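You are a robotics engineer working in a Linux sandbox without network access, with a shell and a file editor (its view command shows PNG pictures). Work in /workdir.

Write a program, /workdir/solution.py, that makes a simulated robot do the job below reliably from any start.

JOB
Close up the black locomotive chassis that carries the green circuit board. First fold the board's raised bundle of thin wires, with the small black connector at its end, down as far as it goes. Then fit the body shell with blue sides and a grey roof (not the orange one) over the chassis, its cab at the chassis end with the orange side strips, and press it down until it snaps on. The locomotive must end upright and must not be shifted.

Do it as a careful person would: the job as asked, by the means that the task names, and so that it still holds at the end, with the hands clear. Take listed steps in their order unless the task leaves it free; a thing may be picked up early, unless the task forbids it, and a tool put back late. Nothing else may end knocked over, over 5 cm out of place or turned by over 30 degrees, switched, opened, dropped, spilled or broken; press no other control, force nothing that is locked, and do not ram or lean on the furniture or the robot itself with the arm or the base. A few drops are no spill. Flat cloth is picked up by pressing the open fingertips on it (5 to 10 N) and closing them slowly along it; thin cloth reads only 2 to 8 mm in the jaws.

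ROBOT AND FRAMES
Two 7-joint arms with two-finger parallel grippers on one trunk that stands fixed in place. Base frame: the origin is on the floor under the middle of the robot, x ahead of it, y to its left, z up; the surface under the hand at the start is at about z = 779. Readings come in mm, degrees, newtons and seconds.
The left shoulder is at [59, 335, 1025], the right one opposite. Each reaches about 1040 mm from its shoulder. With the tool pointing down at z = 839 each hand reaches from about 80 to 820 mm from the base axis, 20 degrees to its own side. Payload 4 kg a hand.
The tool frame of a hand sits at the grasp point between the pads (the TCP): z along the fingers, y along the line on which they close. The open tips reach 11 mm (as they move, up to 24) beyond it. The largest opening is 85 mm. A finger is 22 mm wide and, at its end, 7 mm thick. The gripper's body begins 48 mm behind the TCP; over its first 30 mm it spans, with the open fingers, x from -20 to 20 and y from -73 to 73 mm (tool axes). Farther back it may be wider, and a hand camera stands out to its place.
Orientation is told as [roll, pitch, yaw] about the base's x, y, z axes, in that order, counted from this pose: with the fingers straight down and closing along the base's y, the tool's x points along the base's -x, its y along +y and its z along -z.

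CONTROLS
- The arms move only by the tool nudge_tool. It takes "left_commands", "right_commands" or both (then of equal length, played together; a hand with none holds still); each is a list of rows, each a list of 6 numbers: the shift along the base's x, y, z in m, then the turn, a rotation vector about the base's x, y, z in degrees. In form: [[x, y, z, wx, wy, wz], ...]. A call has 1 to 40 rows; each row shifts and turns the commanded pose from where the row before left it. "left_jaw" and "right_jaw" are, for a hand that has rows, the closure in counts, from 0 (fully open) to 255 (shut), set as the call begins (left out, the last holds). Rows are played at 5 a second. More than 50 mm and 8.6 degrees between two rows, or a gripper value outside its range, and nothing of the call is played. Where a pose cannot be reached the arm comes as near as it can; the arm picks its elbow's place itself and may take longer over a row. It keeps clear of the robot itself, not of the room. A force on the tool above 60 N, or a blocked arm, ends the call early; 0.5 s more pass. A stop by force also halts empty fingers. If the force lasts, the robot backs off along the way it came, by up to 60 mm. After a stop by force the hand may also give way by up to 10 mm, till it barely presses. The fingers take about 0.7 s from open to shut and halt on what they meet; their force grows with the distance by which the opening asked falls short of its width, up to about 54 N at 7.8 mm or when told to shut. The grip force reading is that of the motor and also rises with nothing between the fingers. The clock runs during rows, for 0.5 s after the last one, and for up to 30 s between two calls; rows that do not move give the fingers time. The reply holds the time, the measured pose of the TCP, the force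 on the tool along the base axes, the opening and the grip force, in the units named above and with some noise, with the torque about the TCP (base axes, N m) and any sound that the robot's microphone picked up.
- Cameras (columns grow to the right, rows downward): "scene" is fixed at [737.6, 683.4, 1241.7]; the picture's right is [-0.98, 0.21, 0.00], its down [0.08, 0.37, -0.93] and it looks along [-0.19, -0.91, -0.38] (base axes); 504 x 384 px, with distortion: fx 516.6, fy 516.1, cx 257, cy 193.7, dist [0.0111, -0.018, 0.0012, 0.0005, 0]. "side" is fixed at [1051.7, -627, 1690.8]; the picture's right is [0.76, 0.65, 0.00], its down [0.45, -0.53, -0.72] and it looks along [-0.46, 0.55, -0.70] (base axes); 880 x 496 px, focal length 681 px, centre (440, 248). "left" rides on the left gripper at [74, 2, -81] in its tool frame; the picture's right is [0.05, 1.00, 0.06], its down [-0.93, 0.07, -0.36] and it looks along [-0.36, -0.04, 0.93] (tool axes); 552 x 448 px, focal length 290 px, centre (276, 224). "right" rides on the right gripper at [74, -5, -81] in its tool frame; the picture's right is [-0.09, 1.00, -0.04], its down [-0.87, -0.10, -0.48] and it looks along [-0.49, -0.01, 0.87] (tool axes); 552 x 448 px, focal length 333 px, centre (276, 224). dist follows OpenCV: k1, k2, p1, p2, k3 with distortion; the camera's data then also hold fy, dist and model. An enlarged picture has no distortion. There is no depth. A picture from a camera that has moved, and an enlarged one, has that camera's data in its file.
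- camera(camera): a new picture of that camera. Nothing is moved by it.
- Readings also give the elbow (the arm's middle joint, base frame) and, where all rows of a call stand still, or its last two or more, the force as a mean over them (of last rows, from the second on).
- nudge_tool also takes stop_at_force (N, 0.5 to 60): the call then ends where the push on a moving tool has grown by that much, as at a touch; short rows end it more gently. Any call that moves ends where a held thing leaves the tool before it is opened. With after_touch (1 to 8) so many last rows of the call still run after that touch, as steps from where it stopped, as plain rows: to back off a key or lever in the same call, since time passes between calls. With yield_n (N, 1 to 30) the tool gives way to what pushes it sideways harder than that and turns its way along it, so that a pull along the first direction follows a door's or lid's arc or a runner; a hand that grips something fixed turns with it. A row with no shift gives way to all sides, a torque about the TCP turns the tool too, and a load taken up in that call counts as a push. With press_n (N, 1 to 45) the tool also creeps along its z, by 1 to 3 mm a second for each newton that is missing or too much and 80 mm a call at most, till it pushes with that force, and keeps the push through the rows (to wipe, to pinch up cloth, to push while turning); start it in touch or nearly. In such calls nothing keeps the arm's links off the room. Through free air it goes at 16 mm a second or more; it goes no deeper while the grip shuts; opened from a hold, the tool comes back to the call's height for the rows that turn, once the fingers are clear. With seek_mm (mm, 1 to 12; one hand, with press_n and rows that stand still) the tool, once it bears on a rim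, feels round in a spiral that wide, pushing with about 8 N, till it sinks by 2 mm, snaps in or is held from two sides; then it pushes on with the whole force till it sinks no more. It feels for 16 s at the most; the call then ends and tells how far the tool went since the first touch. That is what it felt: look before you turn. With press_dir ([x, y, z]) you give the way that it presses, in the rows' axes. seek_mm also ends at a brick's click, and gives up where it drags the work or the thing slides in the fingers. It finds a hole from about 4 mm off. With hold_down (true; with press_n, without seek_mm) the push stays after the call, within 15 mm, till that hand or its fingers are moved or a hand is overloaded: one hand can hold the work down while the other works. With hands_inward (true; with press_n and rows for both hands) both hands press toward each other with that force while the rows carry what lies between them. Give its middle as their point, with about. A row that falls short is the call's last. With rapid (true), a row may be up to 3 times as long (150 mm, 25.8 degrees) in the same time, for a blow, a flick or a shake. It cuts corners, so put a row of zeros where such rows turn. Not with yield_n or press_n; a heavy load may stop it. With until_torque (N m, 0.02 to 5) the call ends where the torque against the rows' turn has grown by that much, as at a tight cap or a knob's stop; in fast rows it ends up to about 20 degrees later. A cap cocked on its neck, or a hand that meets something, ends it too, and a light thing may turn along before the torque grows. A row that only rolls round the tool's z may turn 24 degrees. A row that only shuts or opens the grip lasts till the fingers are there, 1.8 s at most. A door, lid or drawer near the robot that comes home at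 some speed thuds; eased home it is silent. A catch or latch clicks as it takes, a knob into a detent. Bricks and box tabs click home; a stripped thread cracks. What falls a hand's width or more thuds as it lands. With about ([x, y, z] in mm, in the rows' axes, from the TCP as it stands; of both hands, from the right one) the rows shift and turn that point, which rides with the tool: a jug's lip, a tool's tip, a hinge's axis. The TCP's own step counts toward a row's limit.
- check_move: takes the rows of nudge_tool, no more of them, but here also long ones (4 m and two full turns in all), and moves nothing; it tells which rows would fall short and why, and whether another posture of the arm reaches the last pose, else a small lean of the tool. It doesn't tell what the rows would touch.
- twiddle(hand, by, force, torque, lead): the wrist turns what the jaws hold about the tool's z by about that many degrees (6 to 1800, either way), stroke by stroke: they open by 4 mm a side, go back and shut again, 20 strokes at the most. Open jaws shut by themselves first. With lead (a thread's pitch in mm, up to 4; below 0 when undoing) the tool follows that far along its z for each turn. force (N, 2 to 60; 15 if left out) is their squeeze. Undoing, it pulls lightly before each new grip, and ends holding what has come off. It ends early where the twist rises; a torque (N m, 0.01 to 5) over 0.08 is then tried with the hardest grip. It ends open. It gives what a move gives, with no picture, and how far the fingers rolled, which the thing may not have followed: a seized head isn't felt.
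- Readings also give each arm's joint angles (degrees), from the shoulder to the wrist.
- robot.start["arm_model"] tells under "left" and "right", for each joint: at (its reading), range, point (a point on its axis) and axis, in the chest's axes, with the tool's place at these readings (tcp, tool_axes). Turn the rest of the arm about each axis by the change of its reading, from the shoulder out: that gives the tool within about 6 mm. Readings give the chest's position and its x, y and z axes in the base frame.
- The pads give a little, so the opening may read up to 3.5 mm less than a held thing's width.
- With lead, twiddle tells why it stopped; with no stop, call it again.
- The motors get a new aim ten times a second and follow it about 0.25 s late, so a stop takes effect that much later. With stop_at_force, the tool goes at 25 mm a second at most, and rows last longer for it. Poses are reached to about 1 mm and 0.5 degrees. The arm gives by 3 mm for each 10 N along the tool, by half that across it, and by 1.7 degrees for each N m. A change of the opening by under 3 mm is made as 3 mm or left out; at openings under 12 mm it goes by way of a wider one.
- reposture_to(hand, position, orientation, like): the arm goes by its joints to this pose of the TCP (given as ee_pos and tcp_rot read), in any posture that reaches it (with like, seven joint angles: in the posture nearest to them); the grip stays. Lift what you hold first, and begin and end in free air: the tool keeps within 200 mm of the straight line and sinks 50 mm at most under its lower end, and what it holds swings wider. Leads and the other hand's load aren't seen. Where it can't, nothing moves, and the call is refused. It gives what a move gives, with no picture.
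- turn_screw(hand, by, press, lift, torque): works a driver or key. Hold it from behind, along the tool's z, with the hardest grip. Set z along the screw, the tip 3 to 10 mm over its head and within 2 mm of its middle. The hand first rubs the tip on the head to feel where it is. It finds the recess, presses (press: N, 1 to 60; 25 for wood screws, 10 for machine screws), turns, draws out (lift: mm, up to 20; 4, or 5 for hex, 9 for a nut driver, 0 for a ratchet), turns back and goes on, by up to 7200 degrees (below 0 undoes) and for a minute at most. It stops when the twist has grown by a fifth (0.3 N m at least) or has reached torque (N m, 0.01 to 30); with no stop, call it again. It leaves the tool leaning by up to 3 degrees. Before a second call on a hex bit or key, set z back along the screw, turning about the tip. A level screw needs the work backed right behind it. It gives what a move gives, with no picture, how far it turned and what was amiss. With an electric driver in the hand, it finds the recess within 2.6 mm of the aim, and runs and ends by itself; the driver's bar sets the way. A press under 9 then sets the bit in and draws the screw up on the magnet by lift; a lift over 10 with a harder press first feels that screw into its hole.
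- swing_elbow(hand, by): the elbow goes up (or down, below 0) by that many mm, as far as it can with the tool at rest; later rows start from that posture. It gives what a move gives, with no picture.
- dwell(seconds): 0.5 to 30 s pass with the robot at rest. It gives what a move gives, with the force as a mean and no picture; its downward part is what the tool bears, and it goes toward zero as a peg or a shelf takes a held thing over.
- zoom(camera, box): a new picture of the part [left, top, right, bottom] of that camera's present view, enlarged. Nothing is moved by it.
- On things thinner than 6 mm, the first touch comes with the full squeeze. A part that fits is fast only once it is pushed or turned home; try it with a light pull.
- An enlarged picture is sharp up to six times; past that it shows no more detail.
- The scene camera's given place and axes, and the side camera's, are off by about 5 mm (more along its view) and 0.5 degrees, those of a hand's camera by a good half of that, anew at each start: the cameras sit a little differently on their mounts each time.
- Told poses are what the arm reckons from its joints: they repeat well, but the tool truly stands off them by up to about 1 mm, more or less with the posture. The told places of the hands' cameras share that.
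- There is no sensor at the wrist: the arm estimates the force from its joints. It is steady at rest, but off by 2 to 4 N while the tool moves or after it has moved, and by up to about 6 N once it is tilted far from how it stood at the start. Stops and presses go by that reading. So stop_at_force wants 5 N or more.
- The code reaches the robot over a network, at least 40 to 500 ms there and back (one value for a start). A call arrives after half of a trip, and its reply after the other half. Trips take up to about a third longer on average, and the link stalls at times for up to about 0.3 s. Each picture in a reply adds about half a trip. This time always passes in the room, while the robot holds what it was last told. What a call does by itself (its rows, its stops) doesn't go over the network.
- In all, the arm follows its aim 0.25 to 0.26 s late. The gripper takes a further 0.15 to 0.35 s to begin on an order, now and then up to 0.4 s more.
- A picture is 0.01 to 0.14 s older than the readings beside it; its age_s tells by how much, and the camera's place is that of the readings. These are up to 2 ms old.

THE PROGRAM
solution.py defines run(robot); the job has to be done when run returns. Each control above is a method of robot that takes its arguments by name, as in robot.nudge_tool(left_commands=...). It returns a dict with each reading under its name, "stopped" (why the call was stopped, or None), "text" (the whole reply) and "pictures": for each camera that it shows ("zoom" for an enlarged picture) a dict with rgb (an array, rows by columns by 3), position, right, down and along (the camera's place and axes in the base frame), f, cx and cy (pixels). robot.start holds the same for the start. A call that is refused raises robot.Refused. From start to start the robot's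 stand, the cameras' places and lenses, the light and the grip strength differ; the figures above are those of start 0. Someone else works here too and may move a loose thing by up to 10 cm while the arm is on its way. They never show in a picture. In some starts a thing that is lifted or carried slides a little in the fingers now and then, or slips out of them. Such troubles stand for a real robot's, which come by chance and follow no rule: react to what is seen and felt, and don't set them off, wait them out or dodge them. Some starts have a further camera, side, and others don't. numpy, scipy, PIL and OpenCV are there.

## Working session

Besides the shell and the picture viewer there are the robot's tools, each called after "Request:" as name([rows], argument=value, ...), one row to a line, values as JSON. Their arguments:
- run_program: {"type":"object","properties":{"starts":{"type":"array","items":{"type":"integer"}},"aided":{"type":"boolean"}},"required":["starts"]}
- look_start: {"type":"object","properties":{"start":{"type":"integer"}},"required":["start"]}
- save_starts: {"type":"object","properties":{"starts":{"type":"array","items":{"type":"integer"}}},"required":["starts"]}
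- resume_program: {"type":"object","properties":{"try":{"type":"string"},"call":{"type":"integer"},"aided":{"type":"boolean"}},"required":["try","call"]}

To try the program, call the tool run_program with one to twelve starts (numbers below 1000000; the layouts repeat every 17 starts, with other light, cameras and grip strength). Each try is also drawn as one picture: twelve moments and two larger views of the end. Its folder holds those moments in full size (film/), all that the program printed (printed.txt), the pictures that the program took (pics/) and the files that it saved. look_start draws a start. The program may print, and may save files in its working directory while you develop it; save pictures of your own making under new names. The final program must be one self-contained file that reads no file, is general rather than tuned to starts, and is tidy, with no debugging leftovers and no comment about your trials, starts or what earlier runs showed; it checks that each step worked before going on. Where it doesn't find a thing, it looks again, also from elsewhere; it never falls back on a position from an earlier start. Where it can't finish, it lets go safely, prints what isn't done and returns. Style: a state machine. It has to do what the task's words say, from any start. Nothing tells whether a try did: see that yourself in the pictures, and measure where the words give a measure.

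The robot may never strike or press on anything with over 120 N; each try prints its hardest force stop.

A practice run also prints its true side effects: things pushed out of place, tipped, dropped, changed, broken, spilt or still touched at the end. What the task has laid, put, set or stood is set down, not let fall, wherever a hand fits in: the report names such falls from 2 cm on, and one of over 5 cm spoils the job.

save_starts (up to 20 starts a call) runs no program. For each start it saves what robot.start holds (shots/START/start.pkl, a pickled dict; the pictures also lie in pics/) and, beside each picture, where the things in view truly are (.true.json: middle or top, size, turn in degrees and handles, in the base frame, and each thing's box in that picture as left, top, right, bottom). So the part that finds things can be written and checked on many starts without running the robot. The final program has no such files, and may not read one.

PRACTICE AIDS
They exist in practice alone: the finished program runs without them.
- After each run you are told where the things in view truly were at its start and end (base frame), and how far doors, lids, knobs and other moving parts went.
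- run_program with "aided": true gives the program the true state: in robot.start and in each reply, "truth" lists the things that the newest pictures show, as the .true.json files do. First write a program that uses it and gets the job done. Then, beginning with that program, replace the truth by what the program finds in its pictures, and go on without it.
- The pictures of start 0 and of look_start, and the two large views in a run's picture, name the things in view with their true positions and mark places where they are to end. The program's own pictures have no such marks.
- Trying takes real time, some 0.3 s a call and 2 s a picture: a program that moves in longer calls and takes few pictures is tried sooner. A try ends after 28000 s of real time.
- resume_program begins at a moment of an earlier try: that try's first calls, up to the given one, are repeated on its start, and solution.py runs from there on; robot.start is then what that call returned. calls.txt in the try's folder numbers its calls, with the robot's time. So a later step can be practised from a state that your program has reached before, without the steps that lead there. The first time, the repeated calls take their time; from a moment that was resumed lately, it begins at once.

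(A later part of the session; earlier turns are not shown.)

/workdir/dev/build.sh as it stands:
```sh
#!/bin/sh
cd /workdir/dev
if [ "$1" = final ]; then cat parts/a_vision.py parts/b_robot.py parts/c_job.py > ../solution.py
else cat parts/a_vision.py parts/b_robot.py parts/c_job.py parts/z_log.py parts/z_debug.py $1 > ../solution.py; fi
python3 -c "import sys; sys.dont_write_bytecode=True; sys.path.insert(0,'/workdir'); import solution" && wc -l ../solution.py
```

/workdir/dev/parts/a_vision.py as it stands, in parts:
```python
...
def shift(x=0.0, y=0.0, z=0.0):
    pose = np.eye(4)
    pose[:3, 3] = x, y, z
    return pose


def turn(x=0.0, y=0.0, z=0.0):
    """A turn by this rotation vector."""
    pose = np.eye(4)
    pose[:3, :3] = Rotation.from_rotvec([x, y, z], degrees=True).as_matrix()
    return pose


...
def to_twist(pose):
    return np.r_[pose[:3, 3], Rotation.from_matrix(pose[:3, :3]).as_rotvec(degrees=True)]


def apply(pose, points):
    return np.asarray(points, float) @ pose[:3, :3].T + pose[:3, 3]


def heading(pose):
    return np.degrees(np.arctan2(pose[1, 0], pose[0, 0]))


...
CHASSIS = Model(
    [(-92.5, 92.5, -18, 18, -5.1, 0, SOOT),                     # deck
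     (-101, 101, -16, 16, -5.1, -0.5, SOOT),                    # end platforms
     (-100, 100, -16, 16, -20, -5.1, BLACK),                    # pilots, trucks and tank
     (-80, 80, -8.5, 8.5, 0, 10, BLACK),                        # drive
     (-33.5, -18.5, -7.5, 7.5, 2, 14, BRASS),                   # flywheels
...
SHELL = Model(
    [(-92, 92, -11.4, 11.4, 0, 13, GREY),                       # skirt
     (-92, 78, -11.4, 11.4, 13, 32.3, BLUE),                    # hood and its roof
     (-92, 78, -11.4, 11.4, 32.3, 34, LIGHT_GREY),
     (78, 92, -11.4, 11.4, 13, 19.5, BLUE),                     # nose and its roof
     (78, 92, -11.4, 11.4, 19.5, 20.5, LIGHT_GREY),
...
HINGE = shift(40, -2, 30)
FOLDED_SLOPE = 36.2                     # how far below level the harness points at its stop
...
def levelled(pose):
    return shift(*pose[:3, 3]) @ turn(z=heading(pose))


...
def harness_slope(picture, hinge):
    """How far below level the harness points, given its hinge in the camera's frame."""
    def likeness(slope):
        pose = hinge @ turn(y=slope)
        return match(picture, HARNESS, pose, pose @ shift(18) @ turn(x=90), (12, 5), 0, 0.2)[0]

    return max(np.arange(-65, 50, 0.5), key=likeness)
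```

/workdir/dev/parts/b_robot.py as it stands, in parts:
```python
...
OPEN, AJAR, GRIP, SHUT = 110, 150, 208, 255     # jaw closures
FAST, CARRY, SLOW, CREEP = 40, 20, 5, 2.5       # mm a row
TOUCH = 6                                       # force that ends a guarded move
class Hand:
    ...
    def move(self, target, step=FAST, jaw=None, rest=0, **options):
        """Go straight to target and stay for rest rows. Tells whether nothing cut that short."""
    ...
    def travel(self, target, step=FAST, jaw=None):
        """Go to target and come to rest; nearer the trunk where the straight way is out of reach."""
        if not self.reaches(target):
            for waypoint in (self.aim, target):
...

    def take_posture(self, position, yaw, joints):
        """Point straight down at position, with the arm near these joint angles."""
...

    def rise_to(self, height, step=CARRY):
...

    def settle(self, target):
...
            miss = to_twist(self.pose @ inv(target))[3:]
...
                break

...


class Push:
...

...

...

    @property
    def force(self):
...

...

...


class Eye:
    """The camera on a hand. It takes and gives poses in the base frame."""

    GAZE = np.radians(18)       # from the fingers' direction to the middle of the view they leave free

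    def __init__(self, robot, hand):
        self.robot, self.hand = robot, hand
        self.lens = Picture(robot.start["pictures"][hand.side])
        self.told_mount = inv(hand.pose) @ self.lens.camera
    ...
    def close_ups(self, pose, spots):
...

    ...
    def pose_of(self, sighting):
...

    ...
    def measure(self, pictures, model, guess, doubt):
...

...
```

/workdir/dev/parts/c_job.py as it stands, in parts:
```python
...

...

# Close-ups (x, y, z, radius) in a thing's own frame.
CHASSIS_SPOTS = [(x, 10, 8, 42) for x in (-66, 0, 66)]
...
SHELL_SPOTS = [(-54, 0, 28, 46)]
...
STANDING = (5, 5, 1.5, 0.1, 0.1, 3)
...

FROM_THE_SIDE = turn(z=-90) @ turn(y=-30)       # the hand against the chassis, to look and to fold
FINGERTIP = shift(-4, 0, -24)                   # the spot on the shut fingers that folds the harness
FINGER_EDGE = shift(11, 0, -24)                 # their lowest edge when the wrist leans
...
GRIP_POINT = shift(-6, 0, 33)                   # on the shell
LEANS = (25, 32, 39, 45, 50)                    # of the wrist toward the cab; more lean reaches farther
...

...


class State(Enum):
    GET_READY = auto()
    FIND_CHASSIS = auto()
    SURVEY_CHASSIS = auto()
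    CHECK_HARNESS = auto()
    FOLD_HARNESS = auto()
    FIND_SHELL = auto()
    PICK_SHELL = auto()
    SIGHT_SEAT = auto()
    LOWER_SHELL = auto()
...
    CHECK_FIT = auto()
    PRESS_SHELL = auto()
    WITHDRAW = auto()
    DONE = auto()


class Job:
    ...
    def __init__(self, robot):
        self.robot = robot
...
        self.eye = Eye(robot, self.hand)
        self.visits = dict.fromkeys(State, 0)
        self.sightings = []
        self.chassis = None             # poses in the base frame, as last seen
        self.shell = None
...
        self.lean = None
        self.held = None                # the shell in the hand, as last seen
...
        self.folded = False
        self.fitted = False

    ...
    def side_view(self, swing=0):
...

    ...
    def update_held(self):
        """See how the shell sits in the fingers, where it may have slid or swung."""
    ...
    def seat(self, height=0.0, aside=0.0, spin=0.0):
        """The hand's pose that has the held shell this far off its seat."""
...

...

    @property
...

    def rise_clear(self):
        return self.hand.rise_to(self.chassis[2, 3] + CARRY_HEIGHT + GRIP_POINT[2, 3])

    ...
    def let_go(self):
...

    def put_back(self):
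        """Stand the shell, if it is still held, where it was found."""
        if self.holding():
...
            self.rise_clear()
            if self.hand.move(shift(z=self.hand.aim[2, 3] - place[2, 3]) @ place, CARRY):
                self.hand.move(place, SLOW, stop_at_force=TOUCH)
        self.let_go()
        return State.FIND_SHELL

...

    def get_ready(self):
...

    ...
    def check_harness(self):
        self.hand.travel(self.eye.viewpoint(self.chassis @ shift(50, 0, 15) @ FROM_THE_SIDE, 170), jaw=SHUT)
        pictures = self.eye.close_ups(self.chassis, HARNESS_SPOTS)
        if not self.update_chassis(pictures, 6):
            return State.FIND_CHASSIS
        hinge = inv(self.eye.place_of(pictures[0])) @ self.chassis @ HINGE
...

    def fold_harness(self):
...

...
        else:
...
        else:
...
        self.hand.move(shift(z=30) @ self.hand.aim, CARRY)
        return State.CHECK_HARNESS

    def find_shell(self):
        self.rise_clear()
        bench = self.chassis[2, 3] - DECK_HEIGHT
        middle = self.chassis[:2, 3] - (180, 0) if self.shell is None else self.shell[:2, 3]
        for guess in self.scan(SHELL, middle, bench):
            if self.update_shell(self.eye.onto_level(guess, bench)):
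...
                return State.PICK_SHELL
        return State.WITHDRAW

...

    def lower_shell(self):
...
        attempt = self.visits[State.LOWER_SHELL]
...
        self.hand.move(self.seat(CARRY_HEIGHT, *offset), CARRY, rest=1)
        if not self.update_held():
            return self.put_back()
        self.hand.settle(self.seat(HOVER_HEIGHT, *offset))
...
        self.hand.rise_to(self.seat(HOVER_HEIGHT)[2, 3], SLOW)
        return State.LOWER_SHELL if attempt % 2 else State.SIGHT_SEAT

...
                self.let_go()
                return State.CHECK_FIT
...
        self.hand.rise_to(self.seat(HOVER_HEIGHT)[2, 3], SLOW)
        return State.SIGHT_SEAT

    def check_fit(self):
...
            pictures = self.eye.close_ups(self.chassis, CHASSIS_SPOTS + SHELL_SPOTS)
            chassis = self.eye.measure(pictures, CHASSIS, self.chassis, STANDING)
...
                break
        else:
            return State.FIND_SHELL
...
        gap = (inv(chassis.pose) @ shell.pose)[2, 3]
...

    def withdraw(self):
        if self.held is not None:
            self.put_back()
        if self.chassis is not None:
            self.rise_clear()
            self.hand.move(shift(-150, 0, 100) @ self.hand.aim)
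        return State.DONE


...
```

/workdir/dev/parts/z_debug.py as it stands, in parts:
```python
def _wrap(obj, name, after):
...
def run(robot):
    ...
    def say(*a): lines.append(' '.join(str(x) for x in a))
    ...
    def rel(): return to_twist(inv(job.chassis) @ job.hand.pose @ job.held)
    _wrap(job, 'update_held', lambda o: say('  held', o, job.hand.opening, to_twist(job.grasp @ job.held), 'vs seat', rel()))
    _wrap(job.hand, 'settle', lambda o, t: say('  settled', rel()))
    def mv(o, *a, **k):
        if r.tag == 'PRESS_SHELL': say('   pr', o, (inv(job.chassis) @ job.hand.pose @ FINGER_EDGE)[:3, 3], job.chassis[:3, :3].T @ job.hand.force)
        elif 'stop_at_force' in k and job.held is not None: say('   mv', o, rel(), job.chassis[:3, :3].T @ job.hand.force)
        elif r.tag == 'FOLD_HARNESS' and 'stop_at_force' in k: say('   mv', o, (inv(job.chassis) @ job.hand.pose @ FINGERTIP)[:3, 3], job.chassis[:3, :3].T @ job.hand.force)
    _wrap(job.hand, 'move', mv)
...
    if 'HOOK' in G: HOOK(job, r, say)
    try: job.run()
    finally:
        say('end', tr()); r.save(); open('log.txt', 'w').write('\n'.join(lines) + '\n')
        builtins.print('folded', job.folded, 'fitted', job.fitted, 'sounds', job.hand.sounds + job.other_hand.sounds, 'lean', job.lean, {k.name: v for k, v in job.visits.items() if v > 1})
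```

Request:
run_program(starts=[12,30], aided=true)

```text
start 12: the program ran to its end; ended at 148 s after 85 calls; force stops 0; side effects: none; picture: runs/019_start12/film.png
truly, at the start (base frame, mm): wire harness middle [641.0, 220.0, 844.0], turned to -40.0 degrees (shut -100.0, open 0.0); locomotive chassis middle [656.0, 171.0, 813.0], turned -70.0 degrees; red track feeder middle [519.0, 606.0, 783.0]; track cleaning block middle [621.0, 521.0, 783.0], turned -65.0 degrees; black track feeder middle [534.0, 610.0, 784.0]; blue spare shell middle [479.0, 83.0, 791.0], turned -66.0 degrees; harness socket middle [637.0, 232.0, 850.0], turned to -25.0 degrees (shut -25.0, open 90.0); mixing cup middle [630.0, 622.0, 799.0], turned -101.0 degrees; throttle speed knob middle [535.0, 714.0, 829.0], turned to 0.0 degrees (shut 0.0, open 270.0); front truck middle [633.0, 236.0, 800.0], turned to -0.0 degrees (shut 0.0, open 4.0); roller stand middle [629.0, 248.0, 783.0], turned -70.0 degrees; five-pin plug middle [672.0, 227.0, 832.0], turned -53.0 degrees; steel probe middle [537.0, 140.0, 776.0], turned -50.0 degrees; roller stand middle [639.0, 220.0, 783.0], turned -70.0 degrees; rear lamp lead middle [704.0, 218.0, 836.0]; locomotive shell middle [712.0, 223.0, 838.0], turned -72.0 degrees
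truly, at the end (base frame, mm): wire harness middle [641.0, 220.0, 844.0], turned to -40.0 degrees (shut -100.0, open 0.0); locomotive chassis middle [656.0, 171.0, 813.0], turned -70.0 degrees; rear coupler middle [692.0, 70.0, 801.0], turned to 0.0 degrees (shut 0.0, open 18.0); rear truck swivel middle [677.0, 113.0, 804.0], turned to -0.0 degrees (shut 0.0, open 9.0); rear truck middle [678.0, 111.0, 800.0], turned to 0.0 degrees (shut 0.0, open 4.0); sound decoder middle [655.0, 174.0, 833.0], turned -70.0 degrees; roller stand middle [682.0, 98.0, 783.0], turned -70.0 degrees; motor flywheel middle [655.0, 176.0, 818.0], turned to 0.0 degrees (shut 0.0, open 360.0); roller stand middle [672.0, 128.0, 783.0], turned -70.0 degrees; boxed speaker middle [740.0, 163.0, 831.0], turned -72.0 degrees; blue spare shell middle [479.0, 83.0, 791.0], turned -66.0 degrees; harness socket middle [637.0, 232.0, 850.0], turned to -25.0 degrees (shut -25.0, open 90.0); five-pin plug middle [672.0, 227.0, 832.0], turned -53.0 degrees; steel probe middle [537.0, 140.0, 776.0], turned -50.0 degrees; rear lamp lead middle [704.0, 218.0, 836.0]; speaker lead middle [709.0, 217.0, 838.0]
truly, parts that move: wire harness turns from -100 (shut) to 0 (open) degrees: -40 at the start, -40 to -40 on the way, -40 at the end; harness socket turns from -25 (shut) to 90 (open) degrees: -25 at the start, -25 to -25 on the way, -25 at the end; throttle speed knob turns from 0 (shut) to 270 (open) degrees: 0 at the start, 0 to 0 on the way, 0 at the end; front truck turns from 0 (shut) to 4 (open) degrees: -0 at the start, -0 to -0 on the way, -0 at the end; kitchen scale tare button slides from 0 (shut) to 2 (open) mm: -0 at the start, -0 to -0 on the way, -0 at the end; motor flywheel turns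 from 0 (shut) to 360 (open) degrees: 0 at the start, 0 to 0 on the way, 0 at the end; rear truck swivel turns from 0 (shut) to 9 (open) degrees: -0 at the start, -0 to -0 on the way, -0 at the end; rear coupler turns from 0 (shut) to 18 (open) degrees: 0 at the start, 0 to 0 on the way, 0 at the end
True [-41.1, -3.4, -20.6, 99.6, -1.3, 83.7, 35.7] 5.8
True [-4.6, 18.9, -32.1, 76.8, 9.9, 87.1, 133.4] 20.6
True [-14.3, 41.7, -25.5, 79.4, -17.7, 49.5, 76.9]
mean [-0.45 -0.01  0.   -0.03  0.11  0.03] sd [0.21 0.42 0.34 0.1  0.17 0.09] 
 y [-0.09 -0.12  0.11  0.35  0.37  0.14 -0.18 -0.55] [ 0.08  0.57 -0.02  0.17  0.05  0.37 -0.4  -0.88] 
 yaw [ 0.12 -0.12  0.06  0.11  0.07  0.01  0.06  0.02] [ 0.12 -0.18  0.06  0.11  0.07  0.01  0.06  0.02]
True [7.2, 62.7, -22.2, 32.3, -10.0, 72.0, 65.9]
mean [-0.16 -0.08  0.31 -0.02  0.05  0.02] sd [0.3  0.28 0.31 0.12 0.2  0.2 ] 
 y [ 0.27 -0.28  0.37 -0.1   0.08 -0.   -0.04 -0.24] [-0.49 -0.12 -0.12 -0.39  0.12  0.43 -0.2   0.1 ] 
 yaw [-0.28 -0.23  0.21  0.22  0.17  0.11 -0.25  0.07] [-0.23 -0.23  0.21  0.22  0.17  0.17 -0.25  0.07]
True [-3.9, 40.0, -27.4, 82.3, -16.1, 45.3, 71.5]
mean [ 0.14  0.07 -0.5  -0.01  0.04 -0.09] sd [0.21 0.2  0.27 0.15 0.17 0.04] 
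 y [-0.09  0.53  0.08  0.17 -0.1  -0.34 -0.65 -0.07] [ 0.15 -0.38 -0.1   0.15  0.31  0.22  0.08  0.12] 
 yaw [-0.03 -0.08 -0.08 -0.13 -0.09 -0.13 -0.09 -0.1 ] [-0.03 -0.03 -0.08 -0.07 -0.14 -0.09 -0.14 -0.1 ]
0.3 [-0.01  0.41 -0.6   0.2   0.17 -0.1 ]
0.3 [ 0.22 -0.36 -0.5   0.2   0.17 -0.1 ]
0.3 [ 0.31  0.03 -0.7   0.2   0.17 -0.1 ]
0.3 [ 0.36  0.22 -0.6   0.2   0.17 -0.1 ]
0.6 [ 0.56 -0.23 -0.4   0.2   0.17 -0.1 ]
0.6 [ 0.72  0.45 -0.5   0.2   0.17 -0.1 ]
0.6 [ 0.05 -0.22 -0.5   0.2   0.17 -0.1 ]

start 30: the program ran to its end; ended at 135 s after 85 calls; force stops 0; side effects: none; picture: runs/019_start30/film.png
truly, at the start (base frame, mm): wire harness middle [647.0, 190.0, 842.0], turned to -40.0 degrees (shut -100.0, open 0.0); locomotive chassis middle [663.0, 141.0, 811.0], turned -70.0 degrees; blue spare shell middle [488.0, 39.0, 789.0], turned -50.0 degrees; harness socket middle [643.0, 202.0, 848.0], turned to -25.0 degrees (shut -25.0, open 90.0); steel probe middle [551.0, 112.0, 774.0], turned -93.0 degrees; front truck middle [639.0, 206.0, 799.0], turned to -0.0 degrees (shut 0.0, open 4.0); five-pin plug middle [678.0, 197.0, 830.0], turned -52.0 degrees; track cleaning block middle [601.0, 487.0, 782.0], turned -110.0 degrees; headlight lead middle [702.0, 211.0, 840.0]; roller stand middle [634.0, 218.0, 781.0], turned -70.0 degrees; sound decoder middle [662.0, 144.0, 831.0], turned -70.0 degrees; roller stand middle [645.0, 190.0, 781.0], turned -70.0 degrees; motor flywheel middle [661.0, 146.0, 816.0], turned to 0.0 degrees (shut 0.0, open 360.0); rear lamp lead middle [710.0, 189.0, 834.0]; red track feeder middle [520.0, 575.0, 781.0]; speaker lead middle [716.0, 188.0, 836.0]
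truly, at the end (base frame, mm): wire harness middle [647.0, 190.0, 842.0], turned to -40.0 degrees (shut -100.0, open 0.0); locomotive chassis middle [663.0, 141.0, 811.0], turned -70.0 degrees; sound decoder middle [662.0, 144.0, 831.0], turned -70.0 degrees; rear truck middle [685.0, 81.0, 798.0], turned to 0.0 degrees (shut 0.0, open 4.0); motor flywheel middle [661.0, 146.0, 816.0], turned to 0.0 degrees (shut 0.0, open 360.0); rear truck trailing wheelset middle [690.0, 69.0, 793.0], turned to 0.0 degrees (shut 0.0, open 360.0); rear truck leading wheelset middle [679.0, 98.0, 793.0], turned to 0.0 degrees (shut 0.0, open 360.0); rear coupler middle [700.0, 41.0, 799.0], turned to 0.0 degrees (shut 0.0, open 18.0); roller stand middle [690.0, 69.0, 781.0], turned -70.0 degrees; harness socket middle [643.0, 202.0, 848.0], turned to -25.0 degrees (shut -25.0, open 90.0); steel probe middle [551.0, 112.0, 774.0], turned -93.0 degrees; boxed speaker middle [747.0, 134.0, 830.0], turned -71.0 degrees; five-pin plug middle [678.0, 197.0, 830.0], turned -52.0 degrees; blue spare shell middle [488.0, 39.0, 789.0], turned -50.0 degrees; rear lamp lead middle [710.0, 189.0, 834.0]; speaker lead middle [716.0, 188.0, 836.0]
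truly, parts that move: wire harness turns from -100 (shut) to 0 (open) degrees: -40 at the start, -40 to -40 on the way, -40 at the end; harness socket turns from -25 (shut) to 90 (open) degrees: -25 at the start, -25 to -25 on the way, -25 at the end; front truck turns from 0 (shut) to 4 (open) degrees: -0 at the start, -0 to -0 on the way, -0 at the end; motor flywheel turns from 0 (shut) to 360 (open) degrees: 0 at the start, 0 to 0 on the way, 0 at the end; rear truck turns from 0 (shut) to 4 (open) degrees: 0 at the start, 0 to 0 on the way, 0 at the end; rear coupler turns from 0 (shut) to 18 (open) degrees: 0 at the start, 0 to 0 on the way, 0 at the end; rear truck leading wheelset turns from 0 (shut) to 360 (open) degrees: 0 at the start, 0 to 0 on the way, 0 at the end; rear truck trailing wheelset turns from 0 (shut) to 360 (open) degrees: 0 at the start, 0 to 0 on the way, 0 at the end
True [-38.0, -3.7, -17.6, 100.0, -1.2, 83.3, 35.8] 5.8
True [-4.8, 19.1, -32.9, 76.6, 10.4, 87.3, 133.1] 12.1
True [-14.8, 41.8, -26.4, 79.4, -17.0, 49.3, 76.7]
mean [-0.21 -0.18 -0.16  0.07  0.08  0.03] sd [0.4  0.27 0.32 0.15 0.21 0.18] 
 y [ 0.59  0.16  0.26 -0.55 -0.04 -0.26  0.29  0.06] [ 0.12 -0.5   0.1  -0.44 -0.39 -0.41 -0.02  0.14] 
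 yaw [ 0.32  0.    0.01  0.01 -0.05 -0.28  0.1   0.21] [ 0.32  0.    0.01  0.01 -0.11 -0.33  0.16  0.16]
True [6.9, 62.4, -22.8, 33.1, -9.4, 71.3, 65.5]
mean [-0.1  -0.12 -0.51  0.02  0.05 -0.02] sd [0.19 0.23 0.25 0.16 0.12 0.13] 
 y [-0.2   0.43 -0.02 -0.61  0.22 -0.02  0.14  0.37] [-0.   -0.35 -0.2  -0.04  0.35 -0.35 -0.02 -0.35] 
 yaw [ 0.08 -0.2  -0.2   0.06 -0.03 -0.09 -0.12  0.21] [ 0.08 -0.2  -0.15  0.06 -0.03 -0.09 -0.08  0.21]
True [-4.1, 40.1, -27.7, 82.5, -16.2, 45.1, 71.5]
mean [-0.05 -0.   -0.46 -0.    0.09 -0.17] sd [0.12 0.17 0.11 0.19 0.12 0.15] 
 y [-0.4   0.22  0.05  0.34 -0.29  0.22 -0.19 -0.46] [ 0.12 -0.19  0.07 -0.   -0.29 -0.03  0.02  0.29] 
 yaw [-0.14  0.4  -0.23 -0.18 -0.29  0.13  0.02 -0.3 ] [-0.2  -0.2  -0.23 -0.23 -0.34  0.13  0.02 -0.3 ]
0.3 [ 0.11  0.49 -0.6   0.11 -0.13 -0.24]
0.3 [ 0.13 -0.34 -0.5   0.11 -0.13 -0.24]
0.3 [ 0.12  0.07 -0.6   0.11 -0.13 -0.24]
0.3 [ 0.28  0.34 -0.5   0.11 -0.13 -0.24]
0.6 [ 0.56 -0.23 -0.5   0.11 -0.13 -0.24]
0.6 [-0.42  0.4  -0.3   0.11 -0.23 -0.24]
0.6 [-0.19  0.04 -0.6   0.11 -0.23 -0.24]
```

```bash
cd /workdir/dev && python3 - <<'E'
p='parts/b_robot.py'; s=open(p).read()
a=s.index('    def rise_to('); b=s.index('class Eye:')
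s=s[:a]+'''    def rise_to(self, height, step=CARRY):
        return self.aim[2, 3] > height - 1 or self.move(shift(z=height - self.aim[2, 3]) @ self.aim, step)

    def settle(self, target):
        """Reach target with an exact heading. Every turn ends a little off, so nod till one is good."""
        for nod in (0, *(0.1, -0.1) * 5):
            self.move(target @ turn(y=nod), SLOW)
            miss = to_twist(self.pose @ inv(target))[3:]
            if abs(miss[2]) < 0.12 and norm(miss) < 0.4:
                break

    def feel_toward(self, target, force=TOUCH):
        """Creep to target's place without turning. Tells whether nothing was in the way."""
        return self.move(shift(*(target - self.aim)[:3, 3]) @ self.aim, CREEP, stop_at_force=force)


class Push:
    """A downward push that a hand builds up in steps, on what lies just under its fingertips."""

    STEP, MOST_GIVE = 3, 29

    def __init__(self, hand, gap):
        self.hand, self.line, self.free_force = hand, hand.pose, hand.force
        hand.feel_toward(shift(z=-gap - 2) @ hand.aim)

    @property
    def force(self):
        return (self.hand.force - self.free_force)[2]

    def harder(self):
        """Tells whether it could. The arm gives sideways too, which is steered against."""
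        give, drift = (self.hand.aim - self.hand.pose)[:3, 3], (self.hand.pose - self.line)[:2, 3]
        steer = give[:2] * self.STEP / max(-give[2], 6) - 0.7 * drift
        return (norm(give) < self.MOST_GIVE and norm(drift) < 3
                and self.hand.move(shift(*steer, -self.STEP) @ self.hand.aim, rest=1))

    def ease(self, share):
        give = (self.hand.aim - self.hand.pose)[:3, 3]
        self.hand.move(shift(*-share * give) @ self.hand.aim, SLOW)


'''+s[b:]
open(p,'w').write(s)

p='parts/c_job.py'; s=open(p).read()
s=s.replace("RIGHT_HAND_REST = shift(330, -420, 1100)\n",'''
# Position, yaw and joint angles from which each wrist can make the turns that the job needs.
LEFT_POSTURE = ([470, 200, 1100], 20, [-10, 20, -30, 80, 10, 85, 130])
RIGHT_POSTURE = ([330, -420, 1100], -165, [-45, 10, -30, 95, 0, 80, 30])
''')
a=s.index('FROM_THE_SIDE ='); b=s.index('class State')
s=s[:a]+'''FROM_THE_SIDE = turn(z=-90) @ turn(y=-30)       # the hand against the chassis, to look and to fold
FINGERTIP = shift(-4, 0, -24)                   # the spot on the shut fingers that folds the harness
FINGER_EDGE = shift(11, 0, -24)                 # their lowest edge when the wrist leans
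CONNECTOR_EDGE = (19, 0, 4.5)                   # where the harness is pushed
GRIP_POINT = shift(-6, 0, 33)                   # on the shell
LEANS = (25, 32, 39, 45, 50)                    # of the wrist toward the cab; more lean reaches farther
HOOD_WIDTH, ROOF_HEIGHT = 22.8, 34
TRUCK_OFFSET = 64                               # from the middle; the roof is pressed over each truck
PRESS_LIMIT = 54

# Heights of the shell's rim above its seat.
CARRY_HEIGHT, HOVER_HEIGHT, PAST_BOARD_HEIGHT, ON_CLIPS_HEIGHT = 42, 34, 12, 3.5
# The rim clears the circuit board, then the walkways, by about half a mm. These are the
# sideways shifts (and turns) to try in order while it lands on them.
BOARD_OFFSETS = ((0.55, 0), (0.8, 0), (0.2, 0), (1.2, 0), (0.55, 0.3), (0.55, -0.3), (-0.3, 0))
WALKWAY_OFFSETS = (0.15, -0.2, 0.5, -0.6, 0.9)


'''+s[b:]
s=s.replace("    LOWER_SHELL = auto()\n    PRESS_SHELL = auto()\n    CHECK_FIT = auto()\n","    LOWER_SHELL = auto()\n    SEAT_SHELL = auto()\n    CHECK_FIT = auto()\n    PRESS_SHELL = auto()\n")
s=s.replace('''        self.hand = Hand(robot, "left")
''','''        self.hand, self.other_hand = Hand(robot, "left"), Hand(robot, "right")
''')
s=s.replace('''        Hand(self.robot, "right").move(RIGHT_HAND_REST)
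        return State.FIND_CHASSIS''','''        ready = [self.other_hand.take_posture(*RIGHT_POSTURE), self.hand.take_posture(*LEFT_POSTURE)]
        return State.FIND_CHASSIS if all(ready) else State.GET_READY''').replace("CLEAR_THE_WAY","GET_READY").replace("clear_the_way","get_ready")
s=s.replace('''        self.fold_depth = None
        self.fold_resisted = False
''','''        self.slope = None               # of the harness, as last seen
        self.push_slope = None          # where the last push on it was aimed
        self.resisted_pushes = 0
''')
a=s.index('        to_go = FOLDED_SLOPE'); b=s.index('    def find_shell(self)')
s=s[:a]+'''        self.slope = harness_slope(pictures[0], hinge)
        self.folded = FOLDED_SLOPE - self.slope <= (6 if self.resisted_pushes >= 2 else 2)
        return State.FIND_SHELL if self.folded else State.FOLD_HARNESS

    def fold_harness(self):
        """Push the connector down along its arc with the shut fingertips. The first push
        stops short, and the later ones add what was seen to be missing."""
        def on_connector(slope):
            edge = apply(HINGE @ turn(y=slope), CONNECTOR_EDGE)
            return self.chassis @ shift(*edge - (1.5, 0, 0)) @ FROM_THE_SIDE @ inv(FINGERTIP)

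        if self.push_slope is None:
            aim = FOLDED_SLOPE - 8
        else:
            aim = self.push_slope + min(FOLDED_SLOPE - self.slope, 12)
        self.hand.move(shift(z=20) @ on_connector(self.slope), CARRY)
        slopes = [*np.arange(self.slope - 10, aim - 15, 30), aim]
        if all(self.hand.feel_toward(on_connector(slope), force=10) for slope in slopes):
            self.push_slope = aim
        else:
            self.resisted_pushes += 1
        self.hand.move(shift(z=30) @ self.hand.aim, CARRY)
        return State.CHECK_HARNESS

'''+s[b:]
a=s.index('    def lower_shell(self)'); b=s.index('    def withdraw(self)')
s=s[:a]+'''    def lower_shell(self):
        """Line the shell up and feel it down over the circuit board."""
        attempt = self.visits[State.LOWER_SHELL]
        offset = BOARD_OFFSETS[(attempt - 1) % len(BOARD_OFFSETS)]
        self.hand.move(self.seat(CARRY_HEIGHT, *offset), CARRY, rest=1)
        if not self.update_held():
            return self.put_back()
        self.hand.settle(self.seat(HOVER_HEIGHT, *offset))
        self.hand.feel_toward(self.seat(PAST_BOARD_HEIGHT, *offset))
        if self.rim_height() < PAST_BOARD_HEIGHT + 4:
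            return State.SEAT_SHELL
        self.hand.rise_to(self.seat(HOVER_HEIGHT)[2, 3], SLOW)
        return State.LOWER_SHELL if attempt % 2 else State.SIGHT_SEAT

    def seat_shell(self):
        """Feel the shell down between the walkways until it rests on its clips."""
        for aside in WALKWAY_OFFSETS:
            self.hand.feel_toward(self.seat(PAST_BOARD_HEIGHT - 2, aside))
            self.hand.feel_toward(self.seat(-3, aside))
            if not self.update_held() or self.snapped or self.rim_height() < ON_CLIPS_HEIGHT:
                self.let_go()
                return State.CHECK_FIT
            self.hand.rise_to(self.seat(PAST_BOARD_HEIGHT)[2, 3], SLOW)
        self.hand.rise_to(self.seat(HOVER_HEIGHT)[2, 3], SLOW)
        return State.SIGHT_SEAT

    def check_fit(self):
        """See from the side how high the shell stands on the chassis."""
        for swing in (0, 20):
            self.hand.travel(self.side_view(swing), jaw=SHUT)
            pictures = self.eye.close_ups(self.chassis, CHASSIS_SPOTS + SHELL_SPOTS)
            chassis = self.eye.measure(pictures, CHASSIS, self.chassis, STANDING)
            shell = self.eye.measure(pictures, SHELL, self.eye.pose_of(chassis) @ shift(z=2), OVER_CHASSIS)
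            if chassis.landmarks >= 8 and shell.landmarks >= 5:
                break
        else:
            return State.FIND_SHELL
        self.chassis, self.shell = (levelled(self.eye.pose_of(seen)) for seen in (chassis, shell))
        gap = (inv(chassis.pose) @ shell.pose)[2, 3]
        self.fitted = gap < (1.5 if self.snapped else 0.3 if self.visits[State.PRESS_SHELL] else -1)
        if self.fitted:
            return State.WITHDRAW
        return State.PRESS_SHELL if gap < 2.5 else State.PICK_SHELL

    def press_shell(self):
        """Press both ends of the roof, one with each hand, until the snap."""
        hands = (self.hand, self.other_hand)
        edges = (shift(TRUCK_OFFSET) @ turn(y=self.lean), shift(-TRUCK_OFFSET) @ turn(z=90) @ turn(y=30))
        for hand, edge in zip(hands, edges):
            on_roof = self.chassis @ shift(z=ROOF_HEIGHT) @ edge @ inv(FINGER_EDGE)
            if not (hand.travel(shift(z=40) @ on_roof, jaw=SHUT)
                    and hand.move(shift(z=10) @ on_roof, SLOW, rest=2, stop_at_force=TOUCH + 4)):
                break
        else:
            pushes = [Push(hand, gap=10) for hand in hands]
            for _ in range(30):
                if self.snapped or sum(push.force for push in pushes) > PRESS_LIMIT:
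                    break
                if not any(push.harder() for push in sorted(pushes, key=lambda push: push.force)):
                    break
            for share in (0.5, 1):
                for push in pushes:
                    push.ease(share)
        for hand in hands:
            hand.move(shift(z=30) @ hand.aim, SLOW)
        self.other_hand.move(shift(*RIGHT_POSTURE[0]) @ turn(z=RIGHT_POSTURE[1]))
        return State.CHECK_FIT

'''+s[b:]
s=s.replace('''    def rise_clear(self):''','''    def rim_height(self):
        return (inv(self.chassis) @ self.hand.pose @ self.held)[2, 3]

    @property
    def snapped(self):
        return "snap" in self.hand.sounds + self.other_hand.sounds

    def rise_clear(self):''')
s=s.replace("place = self.shell @ inv(self.held)","place = self.bench_spot @ inv(self.held)").replace("where it was picked up.","where it was found.")
s=s.replace('''bench)):
                return State.PICK_SHELL''','''bench)):
                self.bench_spot = self.shell
                return State.PICK_SHELL''').replace("        self.shell = None\n","        self.shell = None\n        self.bench_spot = None\n")
open(p,'w').write(s)
p='parts/z_debug.py'; s=open(p).read()
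s=s.replace("    if 'HOOK' in G","""    _wrap(job.other_hand, 'move', lambda o, *a, **k: say('   pR', o, (inv(job.chassis) @ job.other_hand.pose @ FINGER_EDGE)[:3, 3], job.chassis[:3, :3].T @ job.other_hand.force) if job.chassis is not None else None)
    if 'HOOK' in G""").replace("job.hand.sounds,","job.hand.sounds + job.other_hand.sounds,")
open(p,'w').write(s)
E
./build.sh
```

```text
964 ../solution.py
```

Request:
run_program(starts=[8,12,14], aided=true)

```text
start 8: the program crashed; ended at 110 s after 82 calls; force stops 0; side effects: none; picture: runs/020_start8/film.png
truly, at the start (base frame, mm): wire harness middle [788.0, 41.0, 854.0], turned to -40.0 degrees (shut -100.0, open 0.0); locomotive chassis middle [796.0, -9.0, 824.0], turned -78.0 degrees; blue spare shell middle [599.0, -74.0, 802.0], turned -71.0 degrees
truly, at the end (base frame, mm): locomotive chassis middle [796.0, -9.0, 824.0], turned -78.0 degrees; sound decoder middle [796.0, -6.0, 844.0], turned -78.0 degrees; blue spare shell middle [796.0, -8.0, 840.0], turned -79.0 degrees; motor flywheel middle [795.0, -4.0, 828.0], turned to 0.0 degrees (shut 0.0, open 360.0); harness socket middle [787.0, 52.0, 837.0], turned to -24.4 degrees (shut -25.0, open 90.0); five-pin plug middle [820.0, 44.0, 842.0], turned -61.0 degrees; rear lamp lead middle [850.0, 31.0, 847.0]; speaker lead middle [855.0, 29.0, 848.0]; rear truck swivel middle [809.0, -69.0, 814.0], turned to 0.0 degrees (shut 0.0, open 9.0); rear truck leading wheelset middle [806.0, -54.0, 805.0], turned to 0.0 degrees (shut 0.0, open 360.0); rear truck middle [809.0, -72.0, 810.0], turned to 0.0 degrees (shut 0.0, open 4.0); front truck middle [783.0, 59.0, 811.0], turned to -0.0 degrees (shut 0.0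, open 4.0); locomotive shell middle [859.0, 34.0, 848.0], turned -80.0 degrees; third stand left roller middle [805.0, -50.0, 797.0], turned to 0.1 degrees (shut 0.0, open 360.0); third stand right roller middle [806.0, -57.0, 797.0], turned to -0.1 degrees (shut 0.0, open 360.0); boxed speaker middle [878.0, -29.0, 842.0], turned -80.0 degrees
truly, parts that move: wire harness turns from -100 (shut) to 0 (open) degrees: -40 at the start, -99.3 to -40 on the way, -99.2 at the end; kitchen scale tare button slides from 0 (shut) to 2 (open) mm: -0 at the start, -0 to -0 on the way, -0 at the end; harness socket turns from -25 (shut) to 90 (open) degrees: -25 at the start, -25 to -24.4 on the way, -24.4 at the end; front truck turns from 0 (shut) to 4 (open) degrees: -0 at the start, -0 to -0 on the way, -0 at the end; motor flywheel turns from 0 (shut) to 360 (open) degrees: 0 at the start, 0 to 0 on the way, 0 at the end; rear truck swivel turns from 0 (shut) to 9 (open) degrees: -0 at the start, -0 to 0.1 on the way, 0 at the end; rear truck turns from 0 (shut) to 4 (open) degrees: 0 at the start, 0 to 0 on the way, 0 at the end; orange motor lead turns from 0 (shut) to 40 (open) degrees: 0 at the start, 0 to 0 on the way, 0 at the end
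folded True fitted False sounds  lean 39 {'CHECK_HARNESS': 3, 'FOLD_HARNESS': 2}
Traceback (most recent call last):
  File "solution.py", line 961, in run
    try: job.run()
         ~~~~~~~^^
  File "solution.py", line 600, in run
    state = getattr(self, state.name.lower())()
  File "solution.py", line 940, in g
    r.tag = st.name; seq.append(st.name); say('==', st.name, 't', r.last['time'], 'shot', len(r.shots), tr()); return f()
                                                                                                                      ~^^
  File "solution.py", line 834, in check_fit
    shell = self.eye.measure(pictures, SHELL, self.eye.pose_of(chassis) @ shift(z=2), OVER_CHASSIS)
                                                                                      ^^^^^^^^^^^^
NameError: name 'OVER_CHASSIS' is not defined

start 12: the program crashed; ended at 123 s after 77 calls; force stops 0; side effects: none; picture: runs/020_start12/film.png
truly, at the start (base frame, mm): wire harness middle [641.0, 220.0, 844.0], turned to -40.0 degrees (shut -100.0, open 0.0); locomotive chassis middle [656.0, 171.0, 813.0], turned -70.0 degrees; red track feeder middle [519.0, 606.0, 783.0]; track cleaning block middle [621.0, 521.0, 783.0], turned -65.0 degrees; black track feeder middle [534.0, 610.0, 784.0]; blue spare shell middle [479.0, 83.0, 791.0], turned -66.0 degrees; harness socket middle [637.0, 232.0, 850.0], turned to -25.0 degrees (shut -25.0, open 90.0); mixing cup middle [630.0, 622.0, 799.0], turned -101.0 degrees; throttle speed knob middle [535.0, 714.0, 829.0], turned to 0.0 degrees (shut 0.0, open 270.0); front truck middle [633.0, 236.0, 800.0], turned to -0.0 degrees (shut 0.0, open 4.0); roller stand middle [629.0, 248.0, 783.0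], turned -70.0 degrees; five-pin plug middle [672.0, 227.0, 832.0], turned -53.0 degrees; steel probe middle [537.0, 140.0, 776.0], turned -50.0 degrees; roller stand middle [639.0, 220.0, 783.0], turned -70.0 degrees; rear lamp lead middle [704.0, 218.0, 836.0]; locomotive shell middle [712.0, 223.0, 838.0], turned -72.0 degrees
truly, at the end (base frame, mm): wire harness middle [642.0, 218.0, 834.0], turned to -99.3 degrees (shut -100.0, open 0.0); locomotive chassis middle [657.0, 171.0, 813.0], turned -70.0 degrees; sound decoder middle [656.0, 174.0, 833.0], turned -70.0 degrees; blue spare shell middle [656.0, 172.0, 830.0], turned -70.0 degrees; motor flywheel middle [655.0, 176.0, 818.0], turned to -0.0 degrees (shut 0.0, open 360.0); harness socket middle [638.0, 230.0, 827.0], turned to -25.0 degrees (shut -25.0, open 90.0); five-pin plug middle [672.0, 227.0, 832.0], turned -53.0 degrees; rear lamp lead middle [704.0, 218.0, 836.0]; speaker lead middle [709.0, 217.0, 838.0]; rear truck swivel middle [677.0, 113.0, 804.0], turned to 0.0 degrees (shut 0.0, open 9.0); rear truck leading wheelset middle [672.0, 128.0, 795.0], turned to -0.0 degrees (shut 0.0, open 360.0); locomotive shell middle [712.0, 223.0, 838.0], turned -72.0 degrees; rear truck middle [678.0, 111.0, 800.0], turned to 0.0 degrees (shut 0.0, open 4.0); front truck middle [633.0, 237.0, 800.0], turned to 0.0 degrees (shut 0.0, open 4.0); third stand left roller middle [671.0, 131.0, 787.0], turned to -0.0 degrees (shut 0.0, open 360.0); third stand right roller middle [673.0, 125.0, 787.0], turned to -0.3 degrees (shut 0.0, open 360.0)
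truly, parts that move: wire harness turns from -100 (shut) to 0 (open) degrees: -40 at the start, -99.3 to -40 on the way, -99.3 at the end; harness socket turns from -25 (shut) to 90 (open) degrees: -25 at the start, -36.2 to -25 on the way, -25 at the end; throttle speed knob turns from 0 (shut) to 270 (open) degrees: 0 at the start, 0 to 0 on the way, 0 at the end; front truck turns from 0 (shut) to 4 (open) degrees: -0 at the start, -0 to -0 on the way, 0 at the end; kitchen scale tare button slides from 0 (shut) to 2 (open) mm: -0 at the start, -0 to -0 on the way, -0 at the end; motor flywheel turns from 0 (shut) to 360 (open) degrees: 0 at the start, 0 to 0 on the way, -0 at the end; rear truck swivel turns from 0 (shut) to 9 (open) degrees: -0 at the start, -0 to 0.1 on the way, 0 at the end; rear coupler turns from 0 (shut) to 18 (open) degrees: 0 at the start, 0 to 0 on the way, 0 at the end
folded True fitted False sounds  lean 25 {'CHECK_HARNESS': 3, 'FOLD_HARNESS': 2}
Traceback (most recent call last):
  File "solution.py", line 961, in run
    try: job.run()
         ~~~~~~~^^
  File "solution.py", line 600, in run
    state = getattr(self, state.name.lower())()
  File "solution.py", line 940, in g
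    r.tag = st.name; seq.append(st.name); say('==', st.name, 't', r.last['time'], 'shot', len(r.shots), tr()); return f()
                                                                                                                      ~^^
  File "solution.py", line 834, in check_fit
    shell = self.eye.measure(pictures, SHELL, self.eye.pose_of(chassis) @ shift(z=2), OVER_CHASSIS)
                                                                                      ^^^^^^^^^^^^
NameError: name 'OVER_CHASSIS' is not defined

start 14: the program crashed; ended at 110 s after 87 calls; force stops 0; side effects: none; picture: runs/020_start14/film.png
truly, at the start (base frame, mm): wire harness middle [721.0, 26.0, 855.0], turned to -40.0 degrees (shut -100.0, open 0.0); locomotive chassis middle [726.0, -25.0, 824.0], turned -83.0 degrees; blue spare shell middle [525.0, -70.0, 802.0], turned -66.0 degrees; rear coupler middle [738.0, -131.0, 812.0], turned to 0.0 degrees (shut 0.0, open 18.0); rear truck middle [733.0, -89.0, 811.0], turned to 0.0 degrees (shut 0.0, open 4.0); sound decoder middle [725.0, -22.0, 844.0], turned -83.0 degrees; roller stand middle [735.0, -102.0, 794.0], turned -83.0 degrees; motor flywheel middle [725.0, -20.0, 829.0], turned to 0.0 degrees (shut 0.0, open 360.0); roller stand middle [731.0, -71.0, 794.0], turned -83.0 degrees; steel probe middle [635.0, 1.0, 787.0], turned -116.0 degrees; harness socket middle [720.0, 39.0, 861.0], turned to -25.0 degrees (shut -25.0, open 90.0); boxed speaker middle [805.0, -51.0, 842.0], turned -84.0 degrees; five-pin plug middle [754.0, 25.0, 843.0], turned -66.0 degrees; front truck swivel middle [718.0, 41.0, 815.0], turned to -0.0 degrees (shut 0.0, open 9.0); rear lamp lead middle [782.0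, 10.0, 847.0]; front truck middle [717.0, 44.0, 811.0], turned to -0.0 degrees (shut 0.0, open 4.0)
truly, at the end (base frame, mm): locomotive chassis middle [725.0, -25.0, 824.0], turned -83.0 degrees; sound decoder middle [725.0, -22.0, 844.0], turned -83.0 degrees; blue spare shell middle [725.0, -24.0, 841.0], turned -83.0 degrees; motor flywheel middle [725.0, -20.0, 829.0], turned to -0.2 degrees (shut 0.0, open 360.0); harness socket middle [720.0, 36.0, 838.0], turned to -25.0 degrees (shut -25.0, open 90.0); five-pin plug middle [754.0, 25.0, 843.0], turned -66.0 degrees; rear lamp lead middle [782.0, 10.0, 847.0]; speaker lead middle [788.0, 8.0, 849.0]; rear truck leading wheelset middle [731.0, -71.0, 806.0], turned to -0.0 degrees (shut 0.0, open 360.0); locomotive shell middle [792.0, 13.0, 849.0], turned -84.0 degrees; front truck middle [717.0, 44.0, 811.0], turned to -0.0 degrees (shut 0.0, open 4.0); rear truck middle [733.0, -89.0, 811.0], turned to 0.0 degrees (shut 0.0, open 4.0); third stand left roller middle [731.0, -67.0, 798.0], turned to 7.2 degrees (shut 0.0, open 360.0); third stand right roller middle [732.0, -74.0, 798.0], turned to 0.9 degrees (shut 0.0, open 360.0); boxed speaker middle [805.0, -51.0, 842.0], turned -84.0 degrees; roller stand middle [719.0, 26.0, 794.0], turned -83.0 degrees
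truly, parts that move: wire harness turns from -100 (shut) to 0 (open) degrees: -40 at the start, -99 to -40 on the way, -99 at the end; rear coupler turns from 0 (shut) to 18 (open) degrees: 0 at the start, 0 to 0 on the way, 0 at the end; rear truck turns from 0 (shut) to 4 (open) degrees: 0 at the start, 0 to 0 on the way, 0 at the end; motor flywheel turns from 0 (shut) to 360 (open) degrees: 0 at the start, -0.2 to 0 on the way, -0.2 at the end; harness socket turns from -25 (shut) to 90 (open) degrees: -25 at the start, -25 to -25 on the way, -25 at the end; front truck swivel turns from 0 (shut) to 9 (open) degrees: -0 at the start, -0.2 to -0 on the way, -0.2 at the end; front truck turns from 0 (shut) to 4 (open) degrees: -0 at the start, -0 to -0 on the way, -0 at the end; rear truck swivel turns from 0 (shut) to 9 (open) degrees: -0 at the start, -0 to -0 on the way, -0 at the end
folded True fitted False sounds  lean 25 {'CHECK_HARNESS': 3, 'FOLD_HARNESS': 2}
Traceback (most recent call last):
  File "solution.py", line 961, in run
    try: job.run()
         ~~~~~~~^^
  File "solution.py", line 600, in run
    state = getattr(self, state.name.lower())()
  File "solution.py", line 940, in g
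    r.tag = st.name; seq.append(st.name); say('==', st.name, 't', r.last['time'], 'shot', len(r.shots), tr()); return f()
                                                                                                                      ~^^
  File "solution.py", line 834, in check_fit
    shell = self.eye.measure(pictures, SHELL, self.eye.pose_of(chassis) @ shift(z=2), OVER_CHASSIS)
                                                                                      ^^^^^^^^^^^^
NameError: name 'OVER_CHASSIS' is not defined
```

```bash
cd /workdir/dev && sed -i 's/^BETWEEN_PADS = .*/&\nOVER_CHASSIS = (2, 0.3, 3, 0.1, 0.1, 0.1)/' parts/c_job.py && cat > lint.py <<'E'
import ast,builtins,sys,re
src=open('/workdir/solution.py').read(); t=ast.parse(src)
st={n.id for n in ast.walk(t) if isinstance(n,ast.Name) and isinstance(n.ctx,ast.Store)}|{n.name for n in ast.walk(t) if isinstance(n,(ast.FunctionDef,ast.ClassDef,ast.ExceptHandler)) and n.name}|{n.arg for n in ast.walk(t) if isinstance(n,ast.arg)}|{(a.asname or a.name) for n in ast.walk(t) if isinstance(n,(ast.Import,ast.ImportFrom)) for a in n.names}
ld={n.id for n in ast.walk(t) if isinstance(n,ast.Name) and isinstance(n.ctx,ast.Load)}
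at={n.attr for n in ast.walk(t) if isinstance(n,ast.Attribute) and isinstance(n.ctx,ast.Load)}
ats={n.attr for n in ast.walk(t) if isinstance(n,ast.Attribute) and isinstance(n.ctx,ast.Store)}
print('undefined:',ld-st-set(dir(builtins)),{a for a in re.findall(r'self\.(?:hand\.|eye\.|other_hand\.)?(\w+)',src) if a not in st|ats},{a for a in re.findall(r'State\.(\w+)',src) if a not in st or (a.lower() not in st and a!='DONE')})
print('unused:',{n for n in (st|ats)-ld-at if n.upper() not in at and not n.startswith('_')}, 'long:',[i+1 for i,l in enumerate(src.split('# ---- development')[0].splitlines()) if len(l)>112])
E
echo 'python3 lint.py' >> build.sh && ./build.sh
```

```text
965 ../solution.py
undefined: {'HOOK'} set() set()
unused: {'d', 'true_shell', 'true_chassis'} long: []
```

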